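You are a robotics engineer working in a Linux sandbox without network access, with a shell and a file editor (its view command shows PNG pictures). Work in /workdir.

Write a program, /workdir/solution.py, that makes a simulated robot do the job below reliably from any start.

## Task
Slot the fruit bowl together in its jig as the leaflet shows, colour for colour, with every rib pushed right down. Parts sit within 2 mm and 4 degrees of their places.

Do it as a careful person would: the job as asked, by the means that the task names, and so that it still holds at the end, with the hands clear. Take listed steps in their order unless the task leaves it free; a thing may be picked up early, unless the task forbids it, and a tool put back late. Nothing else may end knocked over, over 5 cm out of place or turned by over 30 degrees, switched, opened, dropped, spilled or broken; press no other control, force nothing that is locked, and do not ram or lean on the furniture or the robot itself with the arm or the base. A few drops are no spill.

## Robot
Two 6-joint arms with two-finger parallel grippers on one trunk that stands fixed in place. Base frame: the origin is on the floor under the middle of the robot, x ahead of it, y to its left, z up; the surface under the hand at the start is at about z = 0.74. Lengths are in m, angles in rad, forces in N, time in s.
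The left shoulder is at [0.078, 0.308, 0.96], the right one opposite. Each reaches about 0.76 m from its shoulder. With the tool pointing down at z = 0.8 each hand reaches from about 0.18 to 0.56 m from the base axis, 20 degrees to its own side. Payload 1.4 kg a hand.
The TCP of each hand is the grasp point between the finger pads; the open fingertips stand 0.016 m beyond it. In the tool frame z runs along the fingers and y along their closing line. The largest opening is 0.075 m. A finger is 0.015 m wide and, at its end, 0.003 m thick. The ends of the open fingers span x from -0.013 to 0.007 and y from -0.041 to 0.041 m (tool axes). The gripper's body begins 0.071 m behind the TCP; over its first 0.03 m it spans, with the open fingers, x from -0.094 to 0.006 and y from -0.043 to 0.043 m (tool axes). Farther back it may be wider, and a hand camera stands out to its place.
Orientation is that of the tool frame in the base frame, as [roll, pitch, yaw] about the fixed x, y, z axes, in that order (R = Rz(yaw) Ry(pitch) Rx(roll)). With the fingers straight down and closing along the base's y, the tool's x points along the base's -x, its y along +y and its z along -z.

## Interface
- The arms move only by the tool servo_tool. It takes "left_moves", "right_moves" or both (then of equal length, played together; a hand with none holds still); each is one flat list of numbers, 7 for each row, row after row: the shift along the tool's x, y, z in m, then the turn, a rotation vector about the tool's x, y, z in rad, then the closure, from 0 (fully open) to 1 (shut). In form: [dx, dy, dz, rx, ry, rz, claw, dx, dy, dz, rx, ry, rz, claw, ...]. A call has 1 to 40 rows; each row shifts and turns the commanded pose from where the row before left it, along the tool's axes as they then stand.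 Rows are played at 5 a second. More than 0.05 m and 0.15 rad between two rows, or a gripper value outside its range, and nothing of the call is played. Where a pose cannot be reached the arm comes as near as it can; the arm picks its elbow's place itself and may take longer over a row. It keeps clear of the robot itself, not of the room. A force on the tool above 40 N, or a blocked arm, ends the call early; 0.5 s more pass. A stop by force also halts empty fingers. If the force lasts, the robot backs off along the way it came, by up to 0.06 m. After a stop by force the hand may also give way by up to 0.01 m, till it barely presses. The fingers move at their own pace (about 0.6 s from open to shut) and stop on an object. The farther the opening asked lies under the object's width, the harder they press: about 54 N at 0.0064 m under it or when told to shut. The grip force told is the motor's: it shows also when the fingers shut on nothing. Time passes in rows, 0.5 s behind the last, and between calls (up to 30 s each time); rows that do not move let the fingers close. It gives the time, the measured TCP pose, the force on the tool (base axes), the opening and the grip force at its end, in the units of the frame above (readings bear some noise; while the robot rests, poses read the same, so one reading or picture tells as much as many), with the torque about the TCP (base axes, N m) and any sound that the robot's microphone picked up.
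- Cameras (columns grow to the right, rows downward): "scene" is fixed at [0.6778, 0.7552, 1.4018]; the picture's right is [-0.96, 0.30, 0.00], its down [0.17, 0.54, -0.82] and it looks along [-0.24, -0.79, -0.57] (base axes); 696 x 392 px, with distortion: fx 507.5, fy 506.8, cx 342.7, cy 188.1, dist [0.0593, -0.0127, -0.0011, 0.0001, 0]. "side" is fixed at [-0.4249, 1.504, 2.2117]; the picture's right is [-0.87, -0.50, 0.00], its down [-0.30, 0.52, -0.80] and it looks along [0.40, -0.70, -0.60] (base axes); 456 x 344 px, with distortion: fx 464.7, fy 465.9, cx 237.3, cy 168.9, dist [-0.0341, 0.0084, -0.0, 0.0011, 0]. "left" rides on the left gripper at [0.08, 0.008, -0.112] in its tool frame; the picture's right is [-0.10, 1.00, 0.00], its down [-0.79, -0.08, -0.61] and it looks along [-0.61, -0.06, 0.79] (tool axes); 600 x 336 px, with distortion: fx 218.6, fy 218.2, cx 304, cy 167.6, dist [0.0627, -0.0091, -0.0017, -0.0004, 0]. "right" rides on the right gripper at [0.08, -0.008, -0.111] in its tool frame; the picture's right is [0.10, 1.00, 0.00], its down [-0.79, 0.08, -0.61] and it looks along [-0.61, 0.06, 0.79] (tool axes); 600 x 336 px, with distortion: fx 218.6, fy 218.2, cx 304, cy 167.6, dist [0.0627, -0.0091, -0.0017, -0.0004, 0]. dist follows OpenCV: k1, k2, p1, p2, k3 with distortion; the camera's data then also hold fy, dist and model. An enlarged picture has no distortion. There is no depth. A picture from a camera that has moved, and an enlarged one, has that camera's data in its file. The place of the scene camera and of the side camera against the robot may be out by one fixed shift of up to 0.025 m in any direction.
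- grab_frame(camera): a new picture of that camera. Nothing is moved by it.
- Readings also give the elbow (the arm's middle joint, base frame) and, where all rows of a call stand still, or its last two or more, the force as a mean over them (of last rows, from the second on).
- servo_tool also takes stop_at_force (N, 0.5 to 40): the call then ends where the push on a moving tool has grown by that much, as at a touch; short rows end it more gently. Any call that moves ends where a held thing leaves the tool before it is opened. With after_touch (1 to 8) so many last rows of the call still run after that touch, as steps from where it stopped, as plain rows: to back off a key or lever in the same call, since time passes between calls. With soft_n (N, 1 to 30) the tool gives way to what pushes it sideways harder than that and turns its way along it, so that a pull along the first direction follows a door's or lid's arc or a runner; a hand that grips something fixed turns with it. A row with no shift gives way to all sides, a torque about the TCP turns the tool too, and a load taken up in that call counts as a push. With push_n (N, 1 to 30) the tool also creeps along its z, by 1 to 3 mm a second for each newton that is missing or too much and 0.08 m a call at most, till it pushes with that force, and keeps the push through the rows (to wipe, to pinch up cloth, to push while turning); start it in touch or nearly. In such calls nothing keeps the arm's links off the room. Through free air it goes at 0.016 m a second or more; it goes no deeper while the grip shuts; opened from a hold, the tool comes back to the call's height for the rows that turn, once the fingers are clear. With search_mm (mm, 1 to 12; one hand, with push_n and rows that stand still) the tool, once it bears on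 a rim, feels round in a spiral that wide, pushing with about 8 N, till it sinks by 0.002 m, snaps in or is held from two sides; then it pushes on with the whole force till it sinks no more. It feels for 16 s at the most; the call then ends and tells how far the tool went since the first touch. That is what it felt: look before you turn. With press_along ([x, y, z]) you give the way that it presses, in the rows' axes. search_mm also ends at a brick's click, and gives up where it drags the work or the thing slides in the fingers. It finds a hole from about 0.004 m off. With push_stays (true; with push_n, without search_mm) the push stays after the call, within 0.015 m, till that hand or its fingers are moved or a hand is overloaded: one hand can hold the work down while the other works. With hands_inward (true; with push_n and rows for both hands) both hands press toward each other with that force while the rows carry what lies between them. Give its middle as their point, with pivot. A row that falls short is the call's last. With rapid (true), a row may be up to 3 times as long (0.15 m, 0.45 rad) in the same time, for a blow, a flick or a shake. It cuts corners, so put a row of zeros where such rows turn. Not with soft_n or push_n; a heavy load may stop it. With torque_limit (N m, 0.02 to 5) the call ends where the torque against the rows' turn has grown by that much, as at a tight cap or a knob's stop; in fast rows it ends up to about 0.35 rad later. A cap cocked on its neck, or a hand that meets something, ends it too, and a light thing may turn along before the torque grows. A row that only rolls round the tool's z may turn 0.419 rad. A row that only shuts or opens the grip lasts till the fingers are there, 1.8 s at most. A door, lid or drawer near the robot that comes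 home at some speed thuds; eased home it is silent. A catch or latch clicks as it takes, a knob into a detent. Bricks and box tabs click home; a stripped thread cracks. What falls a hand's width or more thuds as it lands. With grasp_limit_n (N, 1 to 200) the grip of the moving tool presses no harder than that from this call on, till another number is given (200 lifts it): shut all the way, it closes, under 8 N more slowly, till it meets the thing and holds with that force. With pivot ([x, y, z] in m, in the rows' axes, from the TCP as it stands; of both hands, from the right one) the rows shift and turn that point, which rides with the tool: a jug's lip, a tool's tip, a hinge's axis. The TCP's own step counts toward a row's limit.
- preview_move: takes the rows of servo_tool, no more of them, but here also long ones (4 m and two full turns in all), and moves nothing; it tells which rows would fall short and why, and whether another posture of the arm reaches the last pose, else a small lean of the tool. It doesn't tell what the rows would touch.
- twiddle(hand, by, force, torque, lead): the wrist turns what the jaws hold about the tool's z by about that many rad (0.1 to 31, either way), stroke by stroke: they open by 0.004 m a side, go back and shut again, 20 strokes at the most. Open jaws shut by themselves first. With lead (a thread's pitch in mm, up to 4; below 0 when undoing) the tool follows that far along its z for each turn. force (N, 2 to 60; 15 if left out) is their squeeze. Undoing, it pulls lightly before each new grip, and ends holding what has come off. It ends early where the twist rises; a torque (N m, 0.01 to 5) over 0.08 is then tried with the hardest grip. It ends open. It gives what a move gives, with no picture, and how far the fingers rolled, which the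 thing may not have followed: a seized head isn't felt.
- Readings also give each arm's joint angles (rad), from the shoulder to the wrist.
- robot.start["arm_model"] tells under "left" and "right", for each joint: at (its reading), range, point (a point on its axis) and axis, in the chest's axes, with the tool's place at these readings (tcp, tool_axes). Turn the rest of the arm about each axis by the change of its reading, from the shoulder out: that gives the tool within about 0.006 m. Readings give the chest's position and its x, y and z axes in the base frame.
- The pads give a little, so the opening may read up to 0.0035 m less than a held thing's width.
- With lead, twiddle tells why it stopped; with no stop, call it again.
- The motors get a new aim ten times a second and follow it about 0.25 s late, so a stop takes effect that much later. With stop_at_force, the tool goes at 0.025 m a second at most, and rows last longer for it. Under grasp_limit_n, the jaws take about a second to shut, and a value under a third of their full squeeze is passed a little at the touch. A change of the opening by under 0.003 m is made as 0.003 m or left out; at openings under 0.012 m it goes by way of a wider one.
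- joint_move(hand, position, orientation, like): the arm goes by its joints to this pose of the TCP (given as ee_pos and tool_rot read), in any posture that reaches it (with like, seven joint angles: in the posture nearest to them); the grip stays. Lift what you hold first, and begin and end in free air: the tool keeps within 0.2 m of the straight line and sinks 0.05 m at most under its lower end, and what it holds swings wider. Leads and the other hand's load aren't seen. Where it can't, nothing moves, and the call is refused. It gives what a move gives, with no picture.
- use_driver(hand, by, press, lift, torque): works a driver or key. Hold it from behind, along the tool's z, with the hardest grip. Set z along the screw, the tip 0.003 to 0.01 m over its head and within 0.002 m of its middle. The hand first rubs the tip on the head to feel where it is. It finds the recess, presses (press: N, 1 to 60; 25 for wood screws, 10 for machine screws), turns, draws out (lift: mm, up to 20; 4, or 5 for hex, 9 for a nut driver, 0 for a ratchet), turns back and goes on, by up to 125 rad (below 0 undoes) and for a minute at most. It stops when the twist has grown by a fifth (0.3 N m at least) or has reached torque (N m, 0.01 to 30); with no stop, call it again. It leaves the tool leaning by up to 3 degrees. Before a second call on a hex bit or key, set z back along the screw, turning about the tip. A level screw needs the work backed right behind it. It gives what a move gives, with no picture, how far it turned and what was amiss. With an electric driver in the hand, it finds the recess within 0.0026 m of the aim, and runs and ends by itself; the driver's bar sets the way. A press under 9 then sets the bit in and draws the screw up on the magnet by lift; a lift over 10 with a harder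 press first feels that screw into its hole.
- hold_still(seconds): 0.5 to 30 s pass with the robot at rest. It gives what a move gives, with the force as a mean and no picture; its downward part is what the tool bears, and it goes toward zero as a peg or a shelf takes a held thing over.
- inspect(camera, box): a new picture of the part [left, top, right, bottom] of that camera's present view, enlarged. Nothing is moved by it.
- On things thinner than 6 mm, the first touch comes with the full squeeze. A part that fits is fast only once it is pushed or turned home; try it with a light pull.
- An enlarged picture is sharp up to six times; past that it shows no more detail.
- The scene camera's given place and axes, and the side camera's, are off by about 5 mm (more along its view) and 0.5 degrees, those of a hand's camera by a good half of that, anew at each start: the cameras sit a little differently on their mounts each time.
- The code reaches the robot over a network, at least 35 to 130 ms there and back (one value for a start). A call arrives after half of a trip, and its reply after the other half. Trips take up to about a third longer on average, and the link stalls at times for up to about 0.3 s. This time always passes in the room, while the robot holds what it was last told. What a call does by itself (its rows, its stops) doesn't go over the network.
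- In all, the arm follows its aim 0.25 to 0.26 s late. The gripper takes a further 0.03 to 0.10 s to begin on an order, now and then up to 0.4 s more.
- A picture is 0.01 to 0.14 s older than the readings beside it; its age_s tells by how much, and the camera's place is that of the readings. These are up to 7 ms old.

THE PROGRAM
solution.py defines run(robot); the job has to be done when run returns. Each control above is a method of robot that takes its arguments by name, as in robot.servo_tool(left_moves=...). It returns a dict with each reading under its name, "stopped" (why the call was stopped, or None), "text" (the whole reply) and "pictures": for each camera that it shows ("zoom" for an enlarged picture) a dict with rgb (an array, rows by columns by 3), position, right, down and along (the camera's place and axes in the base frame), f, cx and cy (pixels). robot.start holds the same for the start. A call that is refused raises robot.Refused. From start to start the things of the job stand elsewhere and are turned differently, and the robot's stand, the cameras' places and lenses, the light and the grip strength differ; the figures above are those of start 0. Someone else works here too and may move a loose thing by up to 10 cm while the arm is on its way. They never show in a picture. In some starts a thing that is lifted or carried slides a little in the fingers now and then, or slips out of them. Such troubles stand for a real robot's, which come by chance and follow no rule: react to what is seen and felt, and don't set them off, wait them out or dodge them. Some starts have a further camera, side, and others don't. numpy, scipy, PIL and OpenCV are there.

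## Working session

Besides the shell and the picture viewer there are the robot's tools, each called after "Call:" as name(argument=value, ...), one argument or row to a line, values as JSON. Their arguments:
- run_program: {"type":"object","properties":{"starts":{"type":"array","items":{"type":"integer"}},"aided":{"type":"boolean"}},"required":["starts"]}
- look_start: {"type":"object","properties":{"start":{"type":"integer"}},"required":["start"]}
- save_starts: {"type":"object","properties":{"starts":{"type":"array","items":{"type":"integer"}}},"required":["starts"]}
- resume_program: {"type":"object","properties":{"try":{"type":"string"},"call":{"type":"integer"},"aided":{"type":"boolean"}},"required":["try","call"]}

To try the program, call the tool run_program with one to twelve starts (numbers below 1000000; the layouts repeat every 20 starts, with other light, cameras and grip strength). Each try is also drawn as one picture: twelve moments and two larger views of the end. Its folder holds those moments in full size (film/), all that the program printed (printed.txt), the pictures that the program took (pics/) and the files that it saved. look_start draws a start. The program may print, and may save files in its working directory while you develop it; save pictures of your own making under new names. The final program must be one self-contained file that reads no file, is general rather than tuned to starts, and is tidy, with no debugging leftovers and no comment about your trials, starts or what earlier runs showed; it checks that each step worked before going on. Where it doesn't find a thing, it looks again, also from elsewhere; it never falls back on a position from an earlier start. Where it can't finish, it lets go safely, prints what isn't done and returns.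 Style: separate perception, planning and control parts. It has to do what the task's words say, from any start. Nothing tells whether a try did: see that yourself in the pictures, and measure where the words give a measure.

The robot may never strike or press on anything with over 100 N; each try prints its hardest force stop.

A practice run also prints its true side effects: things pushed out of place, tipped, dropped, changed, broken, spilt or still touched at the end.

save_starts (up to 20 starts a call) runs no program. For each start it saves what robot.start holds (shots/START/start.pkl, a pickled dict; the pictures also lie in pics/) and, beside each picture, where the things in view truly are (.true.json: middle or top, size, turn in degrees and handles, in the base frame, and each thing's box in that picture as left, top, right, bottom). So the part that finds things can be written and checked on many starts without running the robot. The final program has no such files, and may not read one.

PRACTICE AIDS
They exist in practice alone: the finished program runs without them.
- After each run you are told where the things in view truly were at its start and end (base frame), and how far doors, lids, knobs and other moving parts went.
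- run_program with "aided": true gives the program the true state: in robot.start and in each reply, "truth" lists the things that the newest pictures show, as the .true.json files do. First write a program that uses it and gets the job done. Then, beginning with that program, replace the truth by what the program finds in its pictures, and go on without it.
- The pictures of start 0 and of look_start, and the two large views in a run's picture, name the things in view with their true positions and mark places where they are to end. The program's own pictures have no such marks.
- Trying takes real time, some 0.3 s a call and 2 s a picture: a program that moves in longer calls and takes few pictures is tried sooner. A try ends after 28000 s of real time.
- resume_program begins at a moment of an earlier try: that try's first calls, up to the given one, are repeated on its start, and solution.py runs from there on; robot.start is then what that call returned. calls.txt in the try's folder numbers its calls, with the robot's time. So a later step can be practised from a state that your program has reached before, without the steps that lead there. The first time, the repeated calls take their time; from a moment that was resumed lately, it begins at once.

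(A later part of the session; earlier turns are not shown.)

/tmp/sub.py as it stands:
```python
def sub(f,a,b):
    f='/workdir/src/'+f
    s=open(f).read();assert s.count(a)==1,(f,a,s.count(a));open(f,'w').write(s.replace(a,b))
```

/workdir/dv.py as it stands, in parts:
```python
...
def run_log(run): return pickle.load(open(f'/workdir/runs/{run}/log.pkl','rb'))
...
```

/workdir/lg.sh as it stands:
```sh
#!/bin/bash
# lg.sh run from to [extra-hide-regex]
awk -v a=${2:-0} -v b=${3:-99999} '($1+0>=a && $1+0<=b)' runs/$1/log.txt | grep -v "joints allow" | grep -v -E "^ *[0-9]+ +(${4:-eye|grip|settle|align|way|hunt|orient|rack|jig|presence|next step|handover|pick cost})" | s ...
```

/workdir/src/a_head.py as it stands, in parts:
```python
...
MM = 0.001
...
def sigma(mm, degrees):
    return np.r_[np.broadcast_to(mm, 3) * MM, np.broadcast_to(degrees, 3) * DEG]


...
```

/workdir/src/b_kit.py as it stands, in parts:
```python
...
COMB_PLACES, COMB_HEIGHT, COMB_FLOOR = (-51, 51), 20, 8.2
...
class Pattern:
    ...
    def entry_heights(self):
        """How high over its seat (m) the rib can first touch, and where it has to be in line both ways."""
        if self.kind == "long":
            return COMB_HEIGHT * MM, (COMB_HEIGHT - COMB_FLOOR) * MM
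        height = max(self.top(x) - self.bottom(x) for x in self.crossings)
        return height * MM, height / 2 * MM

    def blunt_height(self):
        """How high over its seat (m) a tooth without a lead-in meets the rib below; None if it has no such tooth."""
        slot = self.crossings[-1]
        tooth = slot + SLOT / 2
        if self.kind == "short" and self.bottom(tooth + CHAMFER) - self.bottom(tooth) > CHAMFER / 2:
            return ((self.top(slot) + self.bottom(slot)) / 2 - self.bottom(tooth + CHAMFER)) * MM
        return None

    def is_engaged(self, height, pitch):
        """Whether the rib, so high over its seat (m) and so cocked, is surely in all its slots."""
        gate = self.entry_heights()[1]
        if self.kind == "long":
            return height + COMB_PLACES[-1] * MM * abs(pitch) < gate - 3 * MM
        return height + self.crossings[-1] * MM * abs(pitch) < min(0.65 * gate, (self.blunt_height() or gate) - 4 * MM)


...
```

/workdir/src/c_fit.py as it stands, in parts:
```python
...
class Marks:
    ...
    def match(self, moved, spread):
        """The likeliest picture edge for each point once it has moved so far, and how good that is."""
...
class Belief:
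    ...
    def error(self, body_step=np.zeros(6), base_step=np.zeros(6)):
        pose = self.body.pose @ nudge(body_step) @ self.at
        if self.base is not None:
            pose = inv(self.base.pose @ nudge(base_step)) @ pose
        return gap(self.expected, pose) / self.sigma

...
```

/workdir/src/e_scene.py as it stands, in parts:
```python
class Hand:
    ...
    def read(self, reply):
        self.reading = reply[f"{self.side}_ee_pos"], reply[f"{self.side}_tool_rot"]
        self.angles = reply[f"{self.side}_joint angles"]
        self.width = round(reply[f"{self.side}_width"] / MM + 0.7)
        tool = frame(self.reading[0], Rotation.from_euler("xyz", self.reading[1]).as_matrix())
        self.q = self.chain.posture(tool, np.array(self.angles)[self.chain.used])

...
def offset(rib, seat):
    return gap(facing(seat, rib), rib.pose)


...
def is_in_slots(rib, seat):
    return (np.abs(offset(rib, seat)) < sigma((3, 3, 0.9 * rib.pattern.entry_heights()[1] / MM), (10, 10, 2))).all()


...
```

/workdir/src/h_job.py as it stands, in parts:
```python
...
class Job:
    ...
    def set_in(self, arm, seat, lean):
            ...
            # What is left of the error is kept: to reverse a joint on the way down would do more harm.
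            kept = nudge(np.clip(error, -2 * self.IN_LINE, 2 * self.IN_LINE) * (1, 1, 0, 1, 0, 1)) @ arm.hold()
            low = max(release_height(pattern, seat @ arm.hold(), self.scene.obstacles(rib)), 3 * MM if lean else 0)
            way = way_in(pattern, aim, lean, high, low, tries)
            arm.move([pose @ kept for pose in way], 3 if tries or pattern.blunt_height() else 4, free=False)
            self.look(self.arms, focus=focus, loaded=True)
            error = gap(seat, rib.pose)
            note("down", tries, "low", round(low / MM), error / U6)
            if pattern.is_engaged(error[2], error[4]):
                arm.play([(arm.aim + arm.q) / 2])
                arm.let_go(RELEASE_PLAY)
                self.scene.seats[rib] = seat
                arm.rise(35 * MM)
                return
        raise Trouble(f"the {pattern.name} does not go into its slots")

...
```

View /workdir/runs/027_start202/film.png

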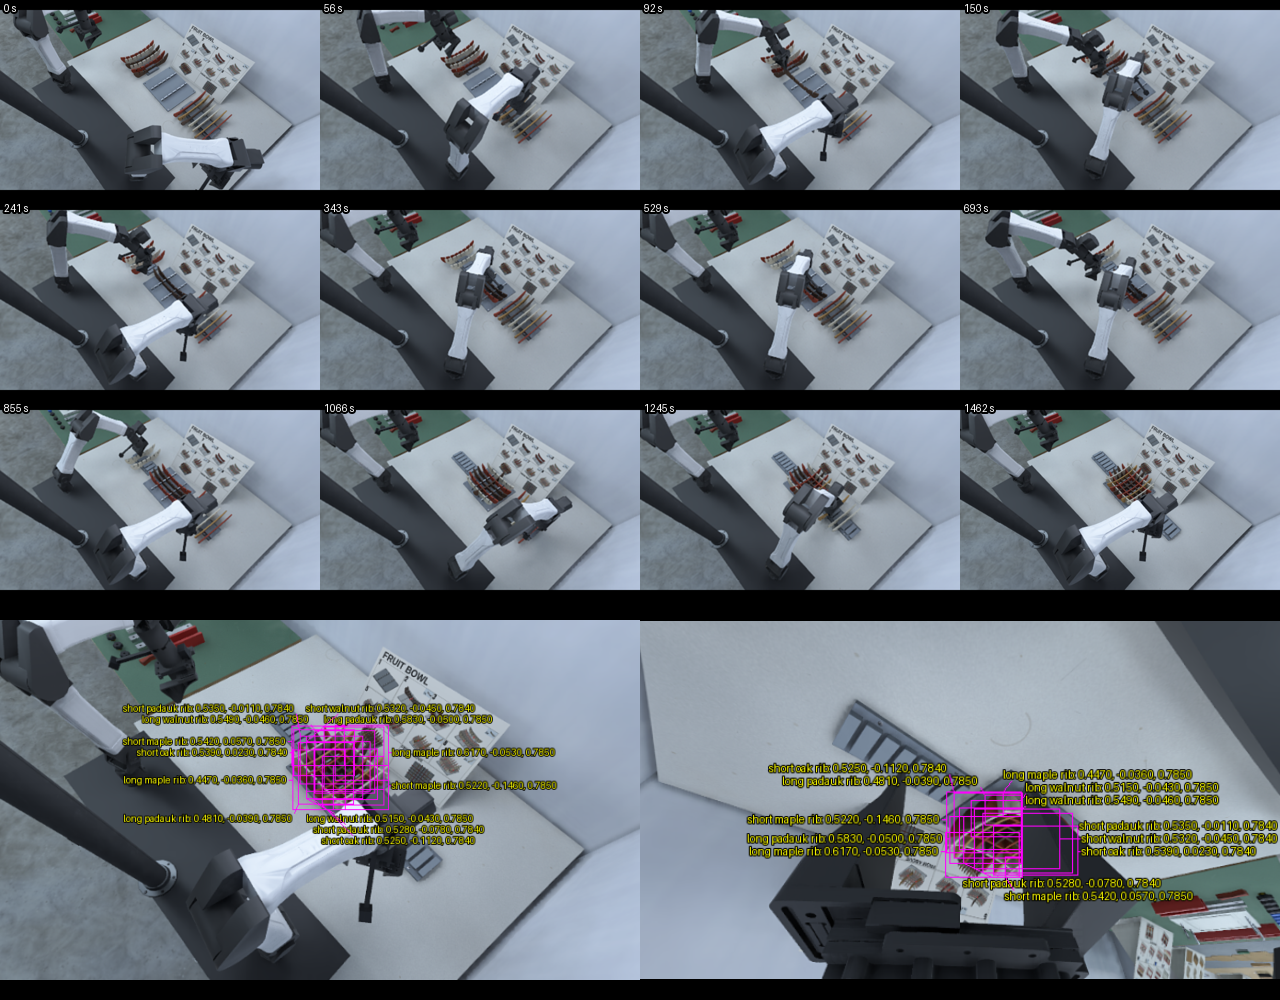

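```bash
cd /workdir && python3 - <<'E'
import re,glob,numpy as np
rows=[]
for f in sorted(glob.glob('runs/02[3567]_*/log.txt')):
    name=None;last=None
    for l in open(f):
        m=re.match(r' *\d+ PICK (\w+)',l)
        if m: name=m.group(1)
        m=re.match(r' *(\d+) down (\d) low (\d+) \[(.*)\]',l)
        if m and name=='long': last=(f[5:17],int(m.group(1)),int(m.group(3)),[float(x) for x in m.group(4).split()])
        m=re.match(r' *\d+ CHECK long \w+ rib \[(.*?)\]',l)
        if m and last: rows.append((*last,[float(x) for x in m.group(1).split()]));last=None
h=np.array([r[3][2]+51*abs(r[3][4])*np.pi/180 for r in rows]);print(len(rows),np.histogram(h,[-5,2,4,5,6,6.5,7,7.5,8,9,20]))
for r,x in zip(rows,h):
    if x>6 or r[4][2]>1: print(r[0],r[1],r[2],r[3],'->',r[4][0],r[4][2])
E
./lg.sh 027_start202 177 212 "eye|hunt|orient|rack|jig|woods|take aim|way|PREVIEW|presence|next step|pick cost|handover|find rib" 150; ./lg.sh 027_start202 509 575 "eye|hunt|orient|rack|jig|woods|take aim|way|PREVIEW|presence|next step|pick cost|handover|find rib|grip" 150 | head -70
```

```text
294 (array([204,  29,  13,  13,   7,   4,   8,   4,  12,   0]), array([-5. ,  2. ,  4. ,  5. ,  6. ,  6.5,  7. ,  7.5,  8. ,  9. , 20. ]))
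023_start140 417 5 [0.3, 0.9, 7.1, 3.9, -0.0, -0.1] -> 0.3 0.0
023_start141 463 3 [-0.0, 0.7, 8.0, 3.8, 0.2, 0.1] -> 0.3 -0.1
023_start142 364 5 [0.6, 0.9, 7.0, 3.9, -0.1, -0.0] -> 0.3 0.0
023_start143 379 5 [-0.2, 0.7, 6.6, 3.5, -0.1, 0.0] -> 0.2 -0.2
023_start144 358 5 [-0.3, 0.4, 7.4, 0.3, 0.1, 0.1] -> -0.0 -0.1
023_start149 420 5 [0.2, 0.2, 6.3, 0.2, 0.1, -0.0] -> 0.2 -0.2
023_start151 405 5 [0.4, -1.0, 7.4, -2.4, -0.0, -0.2] -> -0.4 0.4
025_start160 400 5 [-0.2, 0.7, 8.1, 4.0, 0.1, 0.0] -> 0.1 -0.2
025_start161 374 3 [0.1, 1.2, 6.3, 3.9, -0.1, -0.3] -> 0.1 -0.1
025_start162 92 0 [-3.6, -0.4, 2.0, -1.0, 0.2, 0.1] -> 0.3 3.4
025_start162 207 0 [2.3, 2.0, 5.6, -0.3, -0.2, 0.9] -> 0.1 2.4
025_start162 281 0 [2.4, 2.5, 4.4, 1.3, -1.5, 0.9] -> -1.0 2.5
025_start162 391 0 [3.3, 2.6, 3.6, 0.9, -1.5, 1.0] -> 0.4 2.3
025_start162 527 0 [0.7, 2.0, 2.9, 0.2, -0.2, 0.3] -> 0.3 1.9
025_start162 604 0 [2.4, 2.5, 4.5, 1.1, -1.5, 1.0] -> -1.0 2.3
025_start162 1125 0 [2.6, 1.9, 4.1, -1.3, -1.4, 1.1] -> 0.5 2.4
025_start162 1204 0 [2.4, 2.3, 4.3, 0.6, -1.6, 0.9] -> -1.0 2.3
025_start162 1277 0 [2.9, 2.4, 3.2, 1.2, -1.1, 0.9] -> 0.5 2.2
025_start162 1386 0 [1.9, 3.0, 3.5, 1.6, -1.0, 1.2] -> 0.4 2.1
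025_start162 1455 0 [2.3, 2.5, 4.5, 1.2, -1.5, 0.9] -> -1.2 2.4
025_start162 1523 0 [2.9, 2.4, 3.4, 0.9, -1.3, 0.9] -> 0.6 2.1
025_start162 1634 0 [2.2, 3.4, 4.6, 0.6, -1.4, 1.4] -> 0.1 2.5
025_start162 1705 0 [2.7, 2.4, 4.3, 1.2, -1.6, 0.9] -> -1.1 2.4
025_start165 392 5 [-0.1, 0.9, 6.0, 4.2, 0.1, 0.0] -> -0.1 -0.1
025_start172 387 5 [0.3, -1.0, 8.0, -4.1, -0.1, -0.1] -> -0.4 -0.2
025_start173 188 0 [-0.5, 0.0, 7.0, 0.1, -0.0, -0.0] -> 0.1 0.1
025_start173 451 3 [0.7, 0.9, 8.2, 4.1, 0.0, -0.1] -> 0.1 -0.0
025_start174 406 5 [0.5, 0.9, 6.7, 3.5, 0.1, -0.2] -> -0.0 -0.1
025_start175 154 0 [-0.3, -0.0, 6.8, 0.2, -0.1, 0.0] -> 0.1 0.1
025_start175 417 5 [-0.7, 0.8, 7.8, 3.3, 0.5, -0.1] -> 0.2 -0.1
026_start181 486 3 [3.1, 1.2, 7.8, 3.3, -0.1, -0.2] -> 1.2 7.8
026_start182 405 5 [0.1, 0.8, 6.0, 3.7, 0.1, -0.0] -> 0.3 -0.2
026_start184 405 5 [0.1, -0.0, 7.4, 0.1, 0.2, -0.1] -> 0.1 0.1
026_start185 139 0 [0.1, 0.3, 8.5, 0.2, 0.2, 0.2] -> 0.3 0.1
026_start188 215 0 [0.9, 0.3, 7.1, 0.2, -0.1, -0.0] -> 0.2 0.1
026_start193 164 0 [0.4, 0.3, 6.9, -0.2, 0.1, 0.1] -> 0.2 0.2
026_start193 581 3 [0.3, 0.8, 6.3, 3.5, 0.2, 0.1] -> 0.4 -0.1
027_start200 365 5 [0.6, 0.8, 7.1, 3.7, -0.0, -0.2] -> 0.5 -0.0
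027_start202 210 0 [-1.8, 0.4, 8.4, 0.3, 0.1, 0.0] -> -1.4 8.3
027_start202 284 0 [2.1, -0.2, 8.3, 0.0, -0.0, 0.1] -> 1.8 8.3
027_start202 352 0 [2.3, -0.4, 8.3, -0.3, -0.0, 0.1] -> 1.9 8.3
027_start202 706 5 [0.5, 0.8, 7.5, 4.2, -0.0, -0.0] -> 0.6 -0.3
027_start203 418 5 [0.9, 0.9, 8.2, 3.5, 0.2, -0.1] -> 0.6 -0.2
027_start205 309 0 [-0.1, -0.1, 6.9, -0.1, 0.3, 0.0] -> 0.2 0.1
027_start205 436 5 [0.8, 0.8, 7.6, 4.1, 0.0, -0.1] -> 0.4 0.0
027_start207 399 5 [-0.4, 0.8, 8.4, 4.1, -0.1, -0.1] -> 0.2 -0.2
027_start210 378 5 [1.6, 0.7, 7.9, 3.3, 0.2, -0.1] -> 0.2 0.0
027_start211 414 5 [-0.6, -1.2, 5.8, -5.7, 0.4, -0.0] -> -0.2 -0.1
 177 SET IN lean 0.0 [ 61.1 106.7 92.0 94.6 123.9 -100.7]
 184 grip [-0.2 -0.4 0.4 -0.1 0.1 -0.0] sup [0.78, 0.81] doubt [0.4 0.2 0.2 0.2 0.2 0.1]
 187 grip [ 0.8 -0.0 -0.9 0.1 -0.1 -0.0] sup [0.63, 0.85] doubt [0.4 0.2 0.2 0.2 0.2 0.1]
 187 align [-1.0 -1.3 -2.9 -0.4 0.3 0.1]
 187 settle left [ 1.0 1.3 2.9 0.4 -0.3 -0.1]
 188 settle left [-0.2 -0.7 6.5 -0.0 -0.0 -0.1]
 189 settle left [ 0.3 -0.6 5.6 -0.0 -0.1 -0.1]
 190 settle left [-0.0 -0.5 6.1 0.1 -0.1 -0.0]
 191 settle left [-0.1 -0.5 4.9 -0.0 -0.0 -0.0]
 192 settle left [ 0.5 -0.5 5.3 -0.0 -0.2 -0.0]
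 193 settle left [ 0.3 -0.3 8.3 -0.1 -0.1 -0.0]
 194 settle left [ 0.3 -0.3 7.0 -0.1 -0.1 -0.0]
 197 grip [-0.8 0.2 1.1 -0.0 0.0 0.0] sup [0.62, 0.86] doubt [0.4 0.2 0.2 0.2 0.2 0.1]
 197 align [-4.3 -5.1 -0.5 -0.7 0.6 0.1]
 197 settle left [ 4.3 5.1 0.6 0.7 -0.6 -0.1]
 198 settle left [ 0.4 0.1 -0.0 -0.2 0.2 -0.0]
 200 grip [ 0.0 -0.0 0.0 -0.0 -0.0 0.0] sup [0.68, 0.84] doubt [0.4 0.2 0.2 0.2 0.2 0.1]
 200 align [-0.3 -0.3 0.3 0.2 -0.3 0.0]
 203 grip [-0.0 0.0 -0.0 -0.0 0.0 0.0] sup [0.59, 0.85] doubt [0.4 0.2 0.2 0.2 0.2 0.1]
 203 align [ 0.0 2.5 2.1 0.6 -0.1 0.1]
 203 settle left [-0.1 -2.5 -2.1 -0.6 0.1 -0.1]
 204 settle left [-0.3 -0.9 -0.3 -0.2 0.2 -0.1]
 205 settle left [ 0.1 -0.3 1.9 -0.1 0.1 -0.1]
 207 grip [ 0.0 0.0 -0.1 0.0 -0.0 -0.0] sup [0.56, 0.83] doubt [0.4 0.2 0.2 0.3 0.2 0.1]
 207 align [-0.2 -0.2 -2.5 0.1 -0.1 0.1]
 210 grip [-0.0 -0.0 0.1 -0.0 -0.2 -0.1] sup [0.51, 0.8] doubt [0.4 0.2 0.3 0.3 0.2 0.1]
 210 down 0 low 0 [-1.8 0.4 8.4 0.3 0.1 0.0]
 509 SET IN lean 0.0 [ 28.9 114.5 85.8 80.4 93.5 -105.5]
 519 align [ 2.4 -1.8 -2.7 -0.5 -0.3 -0.2]
 519 settle right [-2.4 1.7 2.7 0.5 0.3 0.2]
 520 settle right [-1.1 -0.2 2.4 0.1 0.0 0.2]
 521 settle right [ 0.3 -1.0 3.2 -0.2 -0.4 -0.0]
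 522 settle right [-0.6 1.1 5.1 0.2 -0.2 -0.1]
 523 settle right [-0.2 1.0 4.7 0.1 -0.3 -0.2]
 524 settle right [-0.5 1.6 5.0 0.4 -0.3 0.0]
 525 settle right [-0.0 0.6 1.7 0.1 -0.4 0.0]
 526 settle right [-0.0 0.4 2.8 -0.1 -0.4 -0.2]
 528 align [ 0.3 -0.9 -3.1 0.0 0.3 0.2]
 528 settle right [-0.3 0.9 3.1 -0.0 -0.3 -0.2]
 529 settle right [ 0.3 -0.6 4.7 -0.2 -0.5 0.1]
 530 settle right [-0.3 0.6 5.1 -0.2 -0.4 -0.1]
 531 settle right [-0.2 0.2 5.6 -0.2 -0.4 0.0]
 532 settle right [-0.2 -0.0 5.7 -0.3 -0.4 -0.2]
 533 settle right [-0.0 0.3 7.3 -0.2 -0.5 -0.1]
 534 settle right [-0.9 2.5 2.9 0.5 -0.2 -0.1]
 535 settle right [ 0.5 -1.2 0.8 -0.3 -0.5 -0.0]
 538 align [ 0.5 -1.8 -4.5 -0.2 0.3 0.0]
 538 settle right [-0.6 1.8 4.5 0.2 -0.3 -0.0]
 539 settle right [ 0.1 0.0 4.7 -0.2 -0.4 -0.0]
 540 settle right [ 0.2 -0.1 4.6 -0.2 -0.4 -0.0]
 541 settle right [ 0.2 0.1 5.0 -0.1 -0.5 0.2]
 542 settle right [-0.5 1.2 6.6 0.0 -0.3 -0.1]
 543 settle right [ 0.1 0.1 4.7 -0.2 -0.4 -0.1]
 544 settle right [-0.3 0.7 6.3 0.0 -0.4 0.1]
 545 settle right [-0.9 1.4 5.7 0.2 -0.2 0.1]
 548 align [ 0.3 -1.0 -2.4 -0.1 0.3 0.1]
 551 align [ 0.6 1.7 -0.3 0.4 -0.0 0.0]
 551 settle right [-0.6 -1.7 0.3 -0.4 0.0 -0.0]
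 552 settle right [-0.6 1.3 0.5 0.3 -0.1 -0.0]
 553 settle right [-0.5 1.1 2.5 0.2 -0.1 -0.0]
 554 settle right [ 0.2 -0.7 3.0 -0.2 -0.3 -0.0]
 555 settle right [ 0.0 -0.3 5.9 -0.3 -0.3 -0.0]
 556 settle right [-0.0 -0.3 6.0 -0.3 -0.3 -0.0]
 557 settle right [-0.7 1.4 3.2 0.2 -0.1 -0.1]
 558 settle right [ 0.1 -0.8 1.3 -0.2 -0.2 -0.0]
 561 align [ 0.6 -0.9 -4.4 -0.0 0.1 0.0]
 561 settle right [-0.6 0.9 4.4 0.0 -0.1 -0.0]
 562 settle right [ 0.2 -1.0 6.5 -0.5 -0.3 -0.0]
 563 settle right [-0.4 -0.4 3.7 -0.2 -0.1 0.0]
 564 settle right [-0.3 1.1 3.6 0.1 -0.2 -0.1]
 565 settle right [ 0.2 -0.0 4.1 -0.2 -0.3 -0.1]
 566 settle right [-0.2 1.0 4.5 0.0 -0.2 -0.1]
 567 settle right [ 0.1 -0.2 3.9 -0.1 -0.3 0.3]
 568 settle right [ 0.1 -0.6 6.5 -0.4 -0.3 -0.2]
 571 align [ 0.7 -0.7 -2.4 -0.0 0.1 0.0]
 574 down 0 low 0 [ 0.6 0.3 1.8 0.6 0.2 -0.1]
```

```bash
cd /workdir && python3 - <<'E'
exec(open('/workdir/dv.py').read())
np.set_printoptions(precision=1,suppress=True,linewidth=220,floatmode='fixed')
st,log=run_log('027_start202')
last=None
for e in log:
    if 515<=e['call']<=548:
        if e['tag']=='play' and e['side']=='right':
            print(e['call'],'aim-q',(e['aim']-e['q'])*1000,'dq',None if last is None else (e['q']-last['q'])*1000,'F',e['F']);last=e
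        if e['tag']=='after': print('   lag',*(e['lag']['right']*1000))
E
for b in 025 026 027; do for d in runs/${b}_*; do echo -n "$(grep -c settle $d/log.txt)/$(grep -c 'down 0' $d/log.txt) "; done; echo; done
```

```text
   lag [ -6.4 -10.7 -11.8  -2.2 -11.3  -7.5] [ 5.0 14.4  3.1  7.7  6.5  6.8]
517 aim-q [ -5.3  10.0   4.0  -9.3 -14.9  -0.9] dq None F [1.4, -0.1, 0.7]
   lag [ -6.4 -10.7 -11.8  -4.4 -12.4  -7.5] [ 5.0 13.1  3.3  7.7  6.5  6.8]
520 aim-q [ -4.7   6.1  -2.3  -7.8 -19.8   0.1] dq [  1.7  -2.2   4.9 -12.2  -3.8  -0.6] F [-4.3, -1.1, -0.3]
521 aim-q [ -3.3   3.1  -8.7   8.9 -19.5  -8.4] dq [  0.6   0.5   5.4 -11.9  -5.4  -2.6] F [2.7, 0.8, 0.0]
522 aim-q [ -2.1   2.5 -12.6  10.5 -11.1  -3.3] dq [ 0.2 -0.3  6.1  2.2 -0.1 -1.0] F [-0.9, -0.2, 0.1]
523 aim-q [ -1.3 -18.1  -6.9   5.6  -4.9   0.9] dq [-0.1  0.5 -1.5  0.5 -2.1 -2.8] F [5.3, 0.8, -0.5]
524 aim-q [ -3.2 -23.5  -8.5   4.5  -5.9   5.8] dq [ 2.2 -1.2  2.9 -0.9  2.0  7.9] F [-1.4, -1.1, 0.3]
525 aim-q [  0.1 -26.1  -6.3   2.9  -3.6   3.0] dq [-2.1 -6.0 -0.1  0.2 -0.8 -0.2] F [4.9, 1.1, -0.2]
526 aim-q [ -0.6 -14.8  -5.0   3.7  -2.8  -5.9] dq [ 0.3  2.3 -0.2 -1.4 -0.4 -7.0] F [0.3, 0.1, -0.3]
   lag [ -6.4 -10.7 -11.8  -4.4 -12.4  -7.5] [ 5.0 13.1  3.3  7.7  6.5  6.8]
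529 aim-q [ -0.8  -5.5 -14.6   8.7  -4.6   3.5] dq [  0.1  -2.6  11.5 -18.2   1.9   9.5] F [3.7, 0.8, 0.2]
530 aim-q [  0.3  -1.2 -11.7   7.5  -3.5  -4.6] dq [-1.0 -0.9  2.3  4.2 -0.3 -7.8] F [5.3, 0.8, 0.0]
531 aim-q [-1.6 -1.5 -7.2 -4.9 -4.0  6.5] dq [ 1.4  1.5 -0.7 -2.5  0.8  5.1] F [0.1, 0.6, -0.5]
532 aim-q [-1.3 -1.2 -4.1 -3.1 -2.9 -3.5] dq [ 0.1  1.0 -1.7  1.5 -0.5 -7.2] F [-1.8, -0.2, 0.6]
533 aim-q [ 0.4 -1.1 -9.0  5.8 -1.0  7.0] dq [-1.3  1.1  4.9 -6.6 -1.9  5.4] F [3.1, 1.7, 0.0]
534 aim-q [  2.0   0.9 -23.6  10.9  -1.9   3.2] dq [ -2.2  -0.9 -19.3  33.2  -0.0   0.2] F [-8.7, -0.8, -0.3]
535 aim-q [ -1.3   3.4 -13.8  -0.8  -4.0   0.4] dq [  2.0  -2.4  -0.1 -14.1   1.6   1.1] F [-0.2, -0.2, 0.3]
536 aim-q [ -0.3  -0.6 -17.4  12.4  -1.8   2.3] dq [-0.7  2.9  8.3  0.3 -1.7 -2.3] F [0.9, -0.1, 0.1]
   lag [ -6.4 -10.7 -11.8  -4.4 -12.4  -7.5] [ 5.0 13.1  3.3  7.7  6.5  6.8]
539 aim-q [ -1.1   0.7 -13.6  -1.5  -3.2  -0.6] dq [  1.0  -1.2   3.5 -10.5   1.4   2.0] F [-1.9, -0.5, -0.8]
540 aim-q [-0.6 -0.0 -6.5 -1.5 -2.9  7.7] dq [-0.3  1.0 -2.4  1.6 -0.1 -0.3] F [0.9, 1.0, 0.8]
541 aim-q [  1.3   3.6 -13.5   7.6  -2.9   4.5] dq [-1.9 -3.1  8.2 -7.5  0.0  4.5] F [6.7, 0.9, -0.6]
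542 aim-q [-0.5 -1.5 -6.0 -2.1 -2.8 -3.6] dq [ 0.8  3.9 -2.9  6.8 -0.1 -8.7] F [-0.1, 0.3, 0.2]
543 aim-q [ -2.2 -17.3  -1.6  -0.3  -2.8   9.3] dq [ 1.6 -1.5 -3.5  0.1 -0.1  3.5] F [1.9, 0.3, 0.3]
544 aim-q [ -1.6  -7.1 -10.8   7.1  -3.8   6.0] dq [ 0.1 -0.9  7.9 -6.4  1.0  4.2] F [0.6, 0.6, -0.2]
545 aim-q [ -1.7  -3.4 -33.2  27.6  -4.7 -10.1] dq [ 0.6  0.4 -5.0  9.3  1.3 -2.4] F [-2.6, -0.1, -0.4]
546 aim-q [ -0.1 -17.0  -8.3   5.7  -1.9  -1.4] dq [ -1.1  -2.2 -10.4   9.0  -1.9  -3.8] F [8.5, 1.4, 0.4]
   lag [ -6.4 -10.7 -11.8  -4.4 -12.4  -7.5] [ 5.0 13.1  3.3  7.7  6.5  6.8]
191/13 310/14 501/15 203/19 332/15 160/13 141/13 246/13 322/13 291/14 231/15 215/13 
151/15 211/14 163/12 170/12 153/13 188/13 146/13 77/4 66/2 193/13 164/12 193/13 
143/13 191/12 227/16 166/13 185/13 149/13 171/13 143/13 133/13 154/13 131/13 159/13 
```

```bash
cd /workdir && python3 - <<'E'
exec(open('/tmp/sub.py').read())
sub('b_kit.py','''    def is_engaged(self, height, pitch):
        """Whether the rib, so high over its seat (m) and so cocked, is surely in all its slots."""
        gate = self.entry_heights()[1]
        if self.kind == "long":
            return height + COMB_PLACES[-1] * MM * abs(pitch) < gate - 3 * MM
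        return height + self.crossings[-1] * MM * abs(pitch) < min(0.65 * gate, (self.blunt_height() or gate) - 4 * MM)
''','''    def is_perched(self, error):
        """Whether the rib, so far off its seat, stands on the floors of the combs' slots instead of astride them."""
        return self.kind == "long" and error[2] > (COMB_FLOOR - 1.2) * MM and abs(error[0]) > 1.2 * MM

    def is_engaged(self, error):
        """Whether the rib, so far off its seat, is surely in all its slots."""
        gate, height, pitch = self.entry_heights()[1], error[2], abs(error[4])
        if self.kind == "long":
            return height + COMB_PLACES[-1] * MM * pitch < gate - 3 * MM and not self.is_perched(error)
        return height + self.crossings[-1] * MM * pitch < min(0.65 * gate, (self.blunt_height() or gate) - 4 * MM)
''')
sub('h_job.py',"pattern.is_engaged(error[2], error[4])","pattern.is_engaged(error)")
sub('e_scene.py',"""    return (np.abs(offset(rib, seat)) < sigma((3, 3, 0.9 * rib.pattern.entry_heights()[1] / MM), (10, 10, 2))).all()
""","""    error, gate = offset(rib, seat), rib.pattern.entry_heights()[1]
    return (np.abs(error) < sigma((3, 3, 0.9 * gate / MM), (10, 10, 2))).all() and not rib.pattern.is_perched(error)
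""")
E
for r in 204 210; do grep -n "TROUBLE" runs/027_start$r/log.txt | cut -c1-100; done; c=$(grep "TROUBLE" runs/027_start204/log.txt | head -1 | awk '{print $1}'); ./lg.sh 027_start204 $((c-40)) $((c+40)) "eye|settle|orient|rack|jig|woods|take aim|way|PREVIEW|pick cost|find rib" 150;  c=$(grep "TROUBLE.*slid" runs/027_start210/log.txt | head -1 | awk '{print $1}'); ./lg.sh 027_start210 $((c-25)) $((c+30)) "eye|settle|orient|rack|jig|woods|take aim|way|PREVIEW|pick cost|find rib" 150
```

```text
376: 328 TROUBLE the long maple rib slid in the left hand
542: 476 TROUBLE the short padauk rib slipped out of the right hand
780: 693 TROUBLE the short maple rib slid in the right hand
 288 grip [-0.1 -0.0 0.3 -0.1 0.1 0.1] sup [0.81, 0.46] doubt [0.4 0.3 0.3 0.4 0.2 0.2]
 288 align [ 1.0 0.5 -7.5 0.4 -0.5 -0.1]
 295 grip [ 0.2 -0.1 -0.2 -0.1 -0.1 0.1] sup [0.82, 0.5] doubt [0.4 0.3 0.3 0.4 0.2 0.2]
 295 align [-0.1 0.2 -3.4 0.2 -0.2 -0.1]
 298 grip [ 0.0 -0.1 -0.1 -0.1 -0.0 0.1] sup [0.79, 0.43] doubt [0.4 0.3 0.3 0.4 0.2 0.2]
 298 align [-0.1 0.2 -2.0 0.4 -0.1 -0.0]
 301 grip [-0.0 -0.1 0.2 -0.1 0.1 0.1] sup [0.66, 0.35] doubt [0.5 0.4 0.4 0.4 0.3 0.2]
 301 down 0 low 0 [ 0.6 0.2 0.2 0.5 -0.0 -0.0]
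 306 CHECK long padauk rib [ 0.4 -0.1 0.1 0.0 -0.1 0.1] sup [76.0 71.0 87.0 64.0] z [0.08, 0.08, 0.07, 0.13]
 306 PICK long maple rib left [ 0.0 0.0 28.3] [0.42, 0.0, -0.91] 20 0 tool [0.42, -0.05, -0.91]
 314 presence 0.72 [ 84.4 108.0] [ 0.2 -0.1 0.1 -0.1 -0.0 -0.0]
 320 grasp left [ 1.6 0.4 -0.8 0.0 0.3 -0.0] width 6 6
 321 next step 0.0 left [-1.8 0.0 28.3]
 321 SET IN lean 0.0 [ 67.1 92.0 119.6 76.4 124.6 -90.5]
 328 grip [ 0.0 -0.0 -13.7 0.0 -0.9 0.0] sup [0.67, 0.85] doubt [0.4 0.2 0.2 0.2 0.1 0.1]
 328 TROUBLE the long maple rib slid in the left hand
 330 next step 0.0 left [-1.2 0.1 42.0]
 330 SET IN lean 0.0 [ 68.2 91.1 114.9 82.4 126.2 -90.2]
 336 grip [-0.1 0.0 -0.1 0.0 0.1 0.0] sup [0.68, 0.85] doubt [0.3 0.2 0.2 0.2 0.1 0.1]
 339 grip [-0.1 0.0 0.1 -0.0 0.0 0.0] sup [0.67, 0.85] doubt [0.3 0.2 0.2 0.2 0.1 0.1]
 339 align [-2.0 -1.6 -0.4 -0.3 0.5 0.0]
 342 grip [ 0.1 -0.0 0.0 -0.0 -0.0 0.0] sup [0.66, 0.87] doubt [0.3 0.2 0.2 0.2 0.1 0.1]
 342 align [-0.9 -0.4 -1.8 -0.0 0.2 0.0]
 345 grip [-0.0 -0.0 0.0 -0.0 0.0 0.1] sup [0.67, 0.86] doubt [0.3 0.2 0.2 0.2 0.1 0.1]
 345 align [-0.2 -0.2 -0.5 0.2 -0.0 -0.0]
 348 grip [-0.1 0.1 0.0 0.1 -0.0 0.0] sup [0.69, 0.86] doubt [0.3 0.2 0.2 0.2 0.1 0.1]
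 348 down 0 low 0 [ 0.1 -0.1 0.5 0.3 -0.1 -0.0]
 353 CHECK long maple rib [-0.1 -0.1 0.6 -0.1 0.0 0.0] sup [83.0 70.0 84.0 80.0 73.0] z [0.29, 0.16, 0.47, 0.13, 0.56]
 353 PICK long maple rib left [-51.0 0.0 30.3] [0.5, 0.0, -0.87] 20 0 tool [0.5, -0.05, -0.87]
 361 presence 0.75 [105.2 131.2] [ 0.6 0.0 0.1 -0.0 0.1 0.2]
 367 grasp left [ 1.8 -0.1 0.3 0.2 0.2 -0.1] width 6 6
 368 next step inf left [-52.4 0.0 29.1]
 368 handover 10.3 9.5
 368 HAND OVER right [59.5 -0.0 37.4] [-80.0 0.0 105.0 -0.0 -0.0 -90.0]
 668 grip [ 0.6 0.1 0.6 0.2 -0.7 0.0] sup [0.76, 0.77] doubt [0.8 0.3 0.6 0.3 0.6 0.2]
 668 down 0 low 3 [-0.2 -0.1 3.1 0.1 -0.4 0.2]
 673 CHECK short maple rib [-0.1 0.1 -0.1 0.6 -0.1 0.1] sup [72.0 68.0 76.0 78.0 90.0 84.0 64.0 83.0 74.0 85.0 82.0 81.0] z [ 0.3 0.2 0.5 -0.0 0.5 -0.
 673 PICK short maple rib right [-85.0 0.0 42.6] [0.77, 0.0, -0.64] 20 0 tool [0.76, -0.08, -0.64]
 681 presence 0.70 [113.4 152.4] [-0.1 -0.4 -0.0 0.2 -0.0 -0.1]
 686 grasp right [ 1.5 -0.3 -0.4 -0.0 0.2 0.0] width 6 6
 687 next step inf right [-86.4 -0.0 41.7]
 687 handover 12.5 11.5
 687 HAND OVER left [34.0 -0.0 41.7] [-80.0 0.0 105.0 -11.8 -11.8 89.4]
 693 hunt [46.6 81.9 81.5 80.9] [ -1.3 -0.1 -13.9 -0.8 4.6 0.3]
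 693 slid [ -6.2 3.4 -20.1 -0.5 8.0 1.8]
 693 grip [-3.2 -0.9 -4.0 -0.0 1.9 -0.2] sup [0.88, 0.74] doubt [0.5 0.3 0.6 0.4 0.4 0.2]
 693 TROUBLE the short maple rib slid in the right hand
 695 next step inf right [-86.5 -0.7 51.1]
 695 handover 12.7 11.4
 695 HAND OVER left [ 0.0 -0.0 40.9] [-80.0 0.0 105.0 -11.8 -11.8 89.4]
 701 grip [ 3.2 2.7 3.1 0.0 -1.6 1.4] sup [0.73, 0.72] doubt [0.6 0.3 0.7 0.5 0.5 0.2]
 706 grip [ 0.0 -0.1 0.0 0.1 0.0 0.0] sup [0.91, 0.29] doubt [0.7 0.4 0.5 0.4 0.2 0.2]
 709 grip [ 0.0 -0.2 0.0 -0.0 -0.0 -0.1] sup [0.84, 0.27] doubt [0.7 0.3 0.5 0.3 0.2 0.2]
 716 grip [ 0.0 -0.1 0.0 0.2 -0.0 -0.1] sup [0.75, 0.26] doubt [0.7 0.2 0.5 0.3 0.2 0.2]
 717 grasp left [-0.6 1.2 -0.6 -0.6 -0.5 0.1] width 5 6
 721 next step 6.0 left [-0.4 0.0 41.8]
 721 SET IN lean 0.0 [ 47.5 95.0 104.5 76.7 171.7 38.2]
```

```bash
cd /workdir && ls && wc -l src/* && cat build.py
```

```text
G.json
build.py
calib.py
dev_model.py
devlib.py
devtail.py
drops0.pkl
drops1.pkl
dropsim.py
dv.py
exp
geo.py
kin.py
lg.sh
lib0.py
m1.png
m2.png
montage.py
old
pics
reach.py
rect.py
runs
shots
solution.py
src
src_021
src_025
src_026
start0
   131 src/a_head.py
   175 src/b_kit.py
   272 src/c_fit.py
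   229 src/d_search.py
   152 src/e_chain.py
   254 src/e_scene.py
   466 src/f_plan.py
   147 src/g_control.py
   456 src/h_job.py
  2282 total
import glob,sys,re,os
src=''.join(open(f).read() for f in sorted(glob.glob('/workdir/src/*.py')))
if 'final' in sys.argv:
    src=''.join(l for l in src.splitlines(True) if not re.match(r'\s*(note|keep)\(',l))
else:
    src+=open('/workdir/devtail.py').read()+'\n'.join(open(a).read() if os.path.exists(a) else a for a in sys.argv[1:])+'\n'
compile(src,'solution.py','exec')
open('/workdir/solution.py','w').write(src)
```

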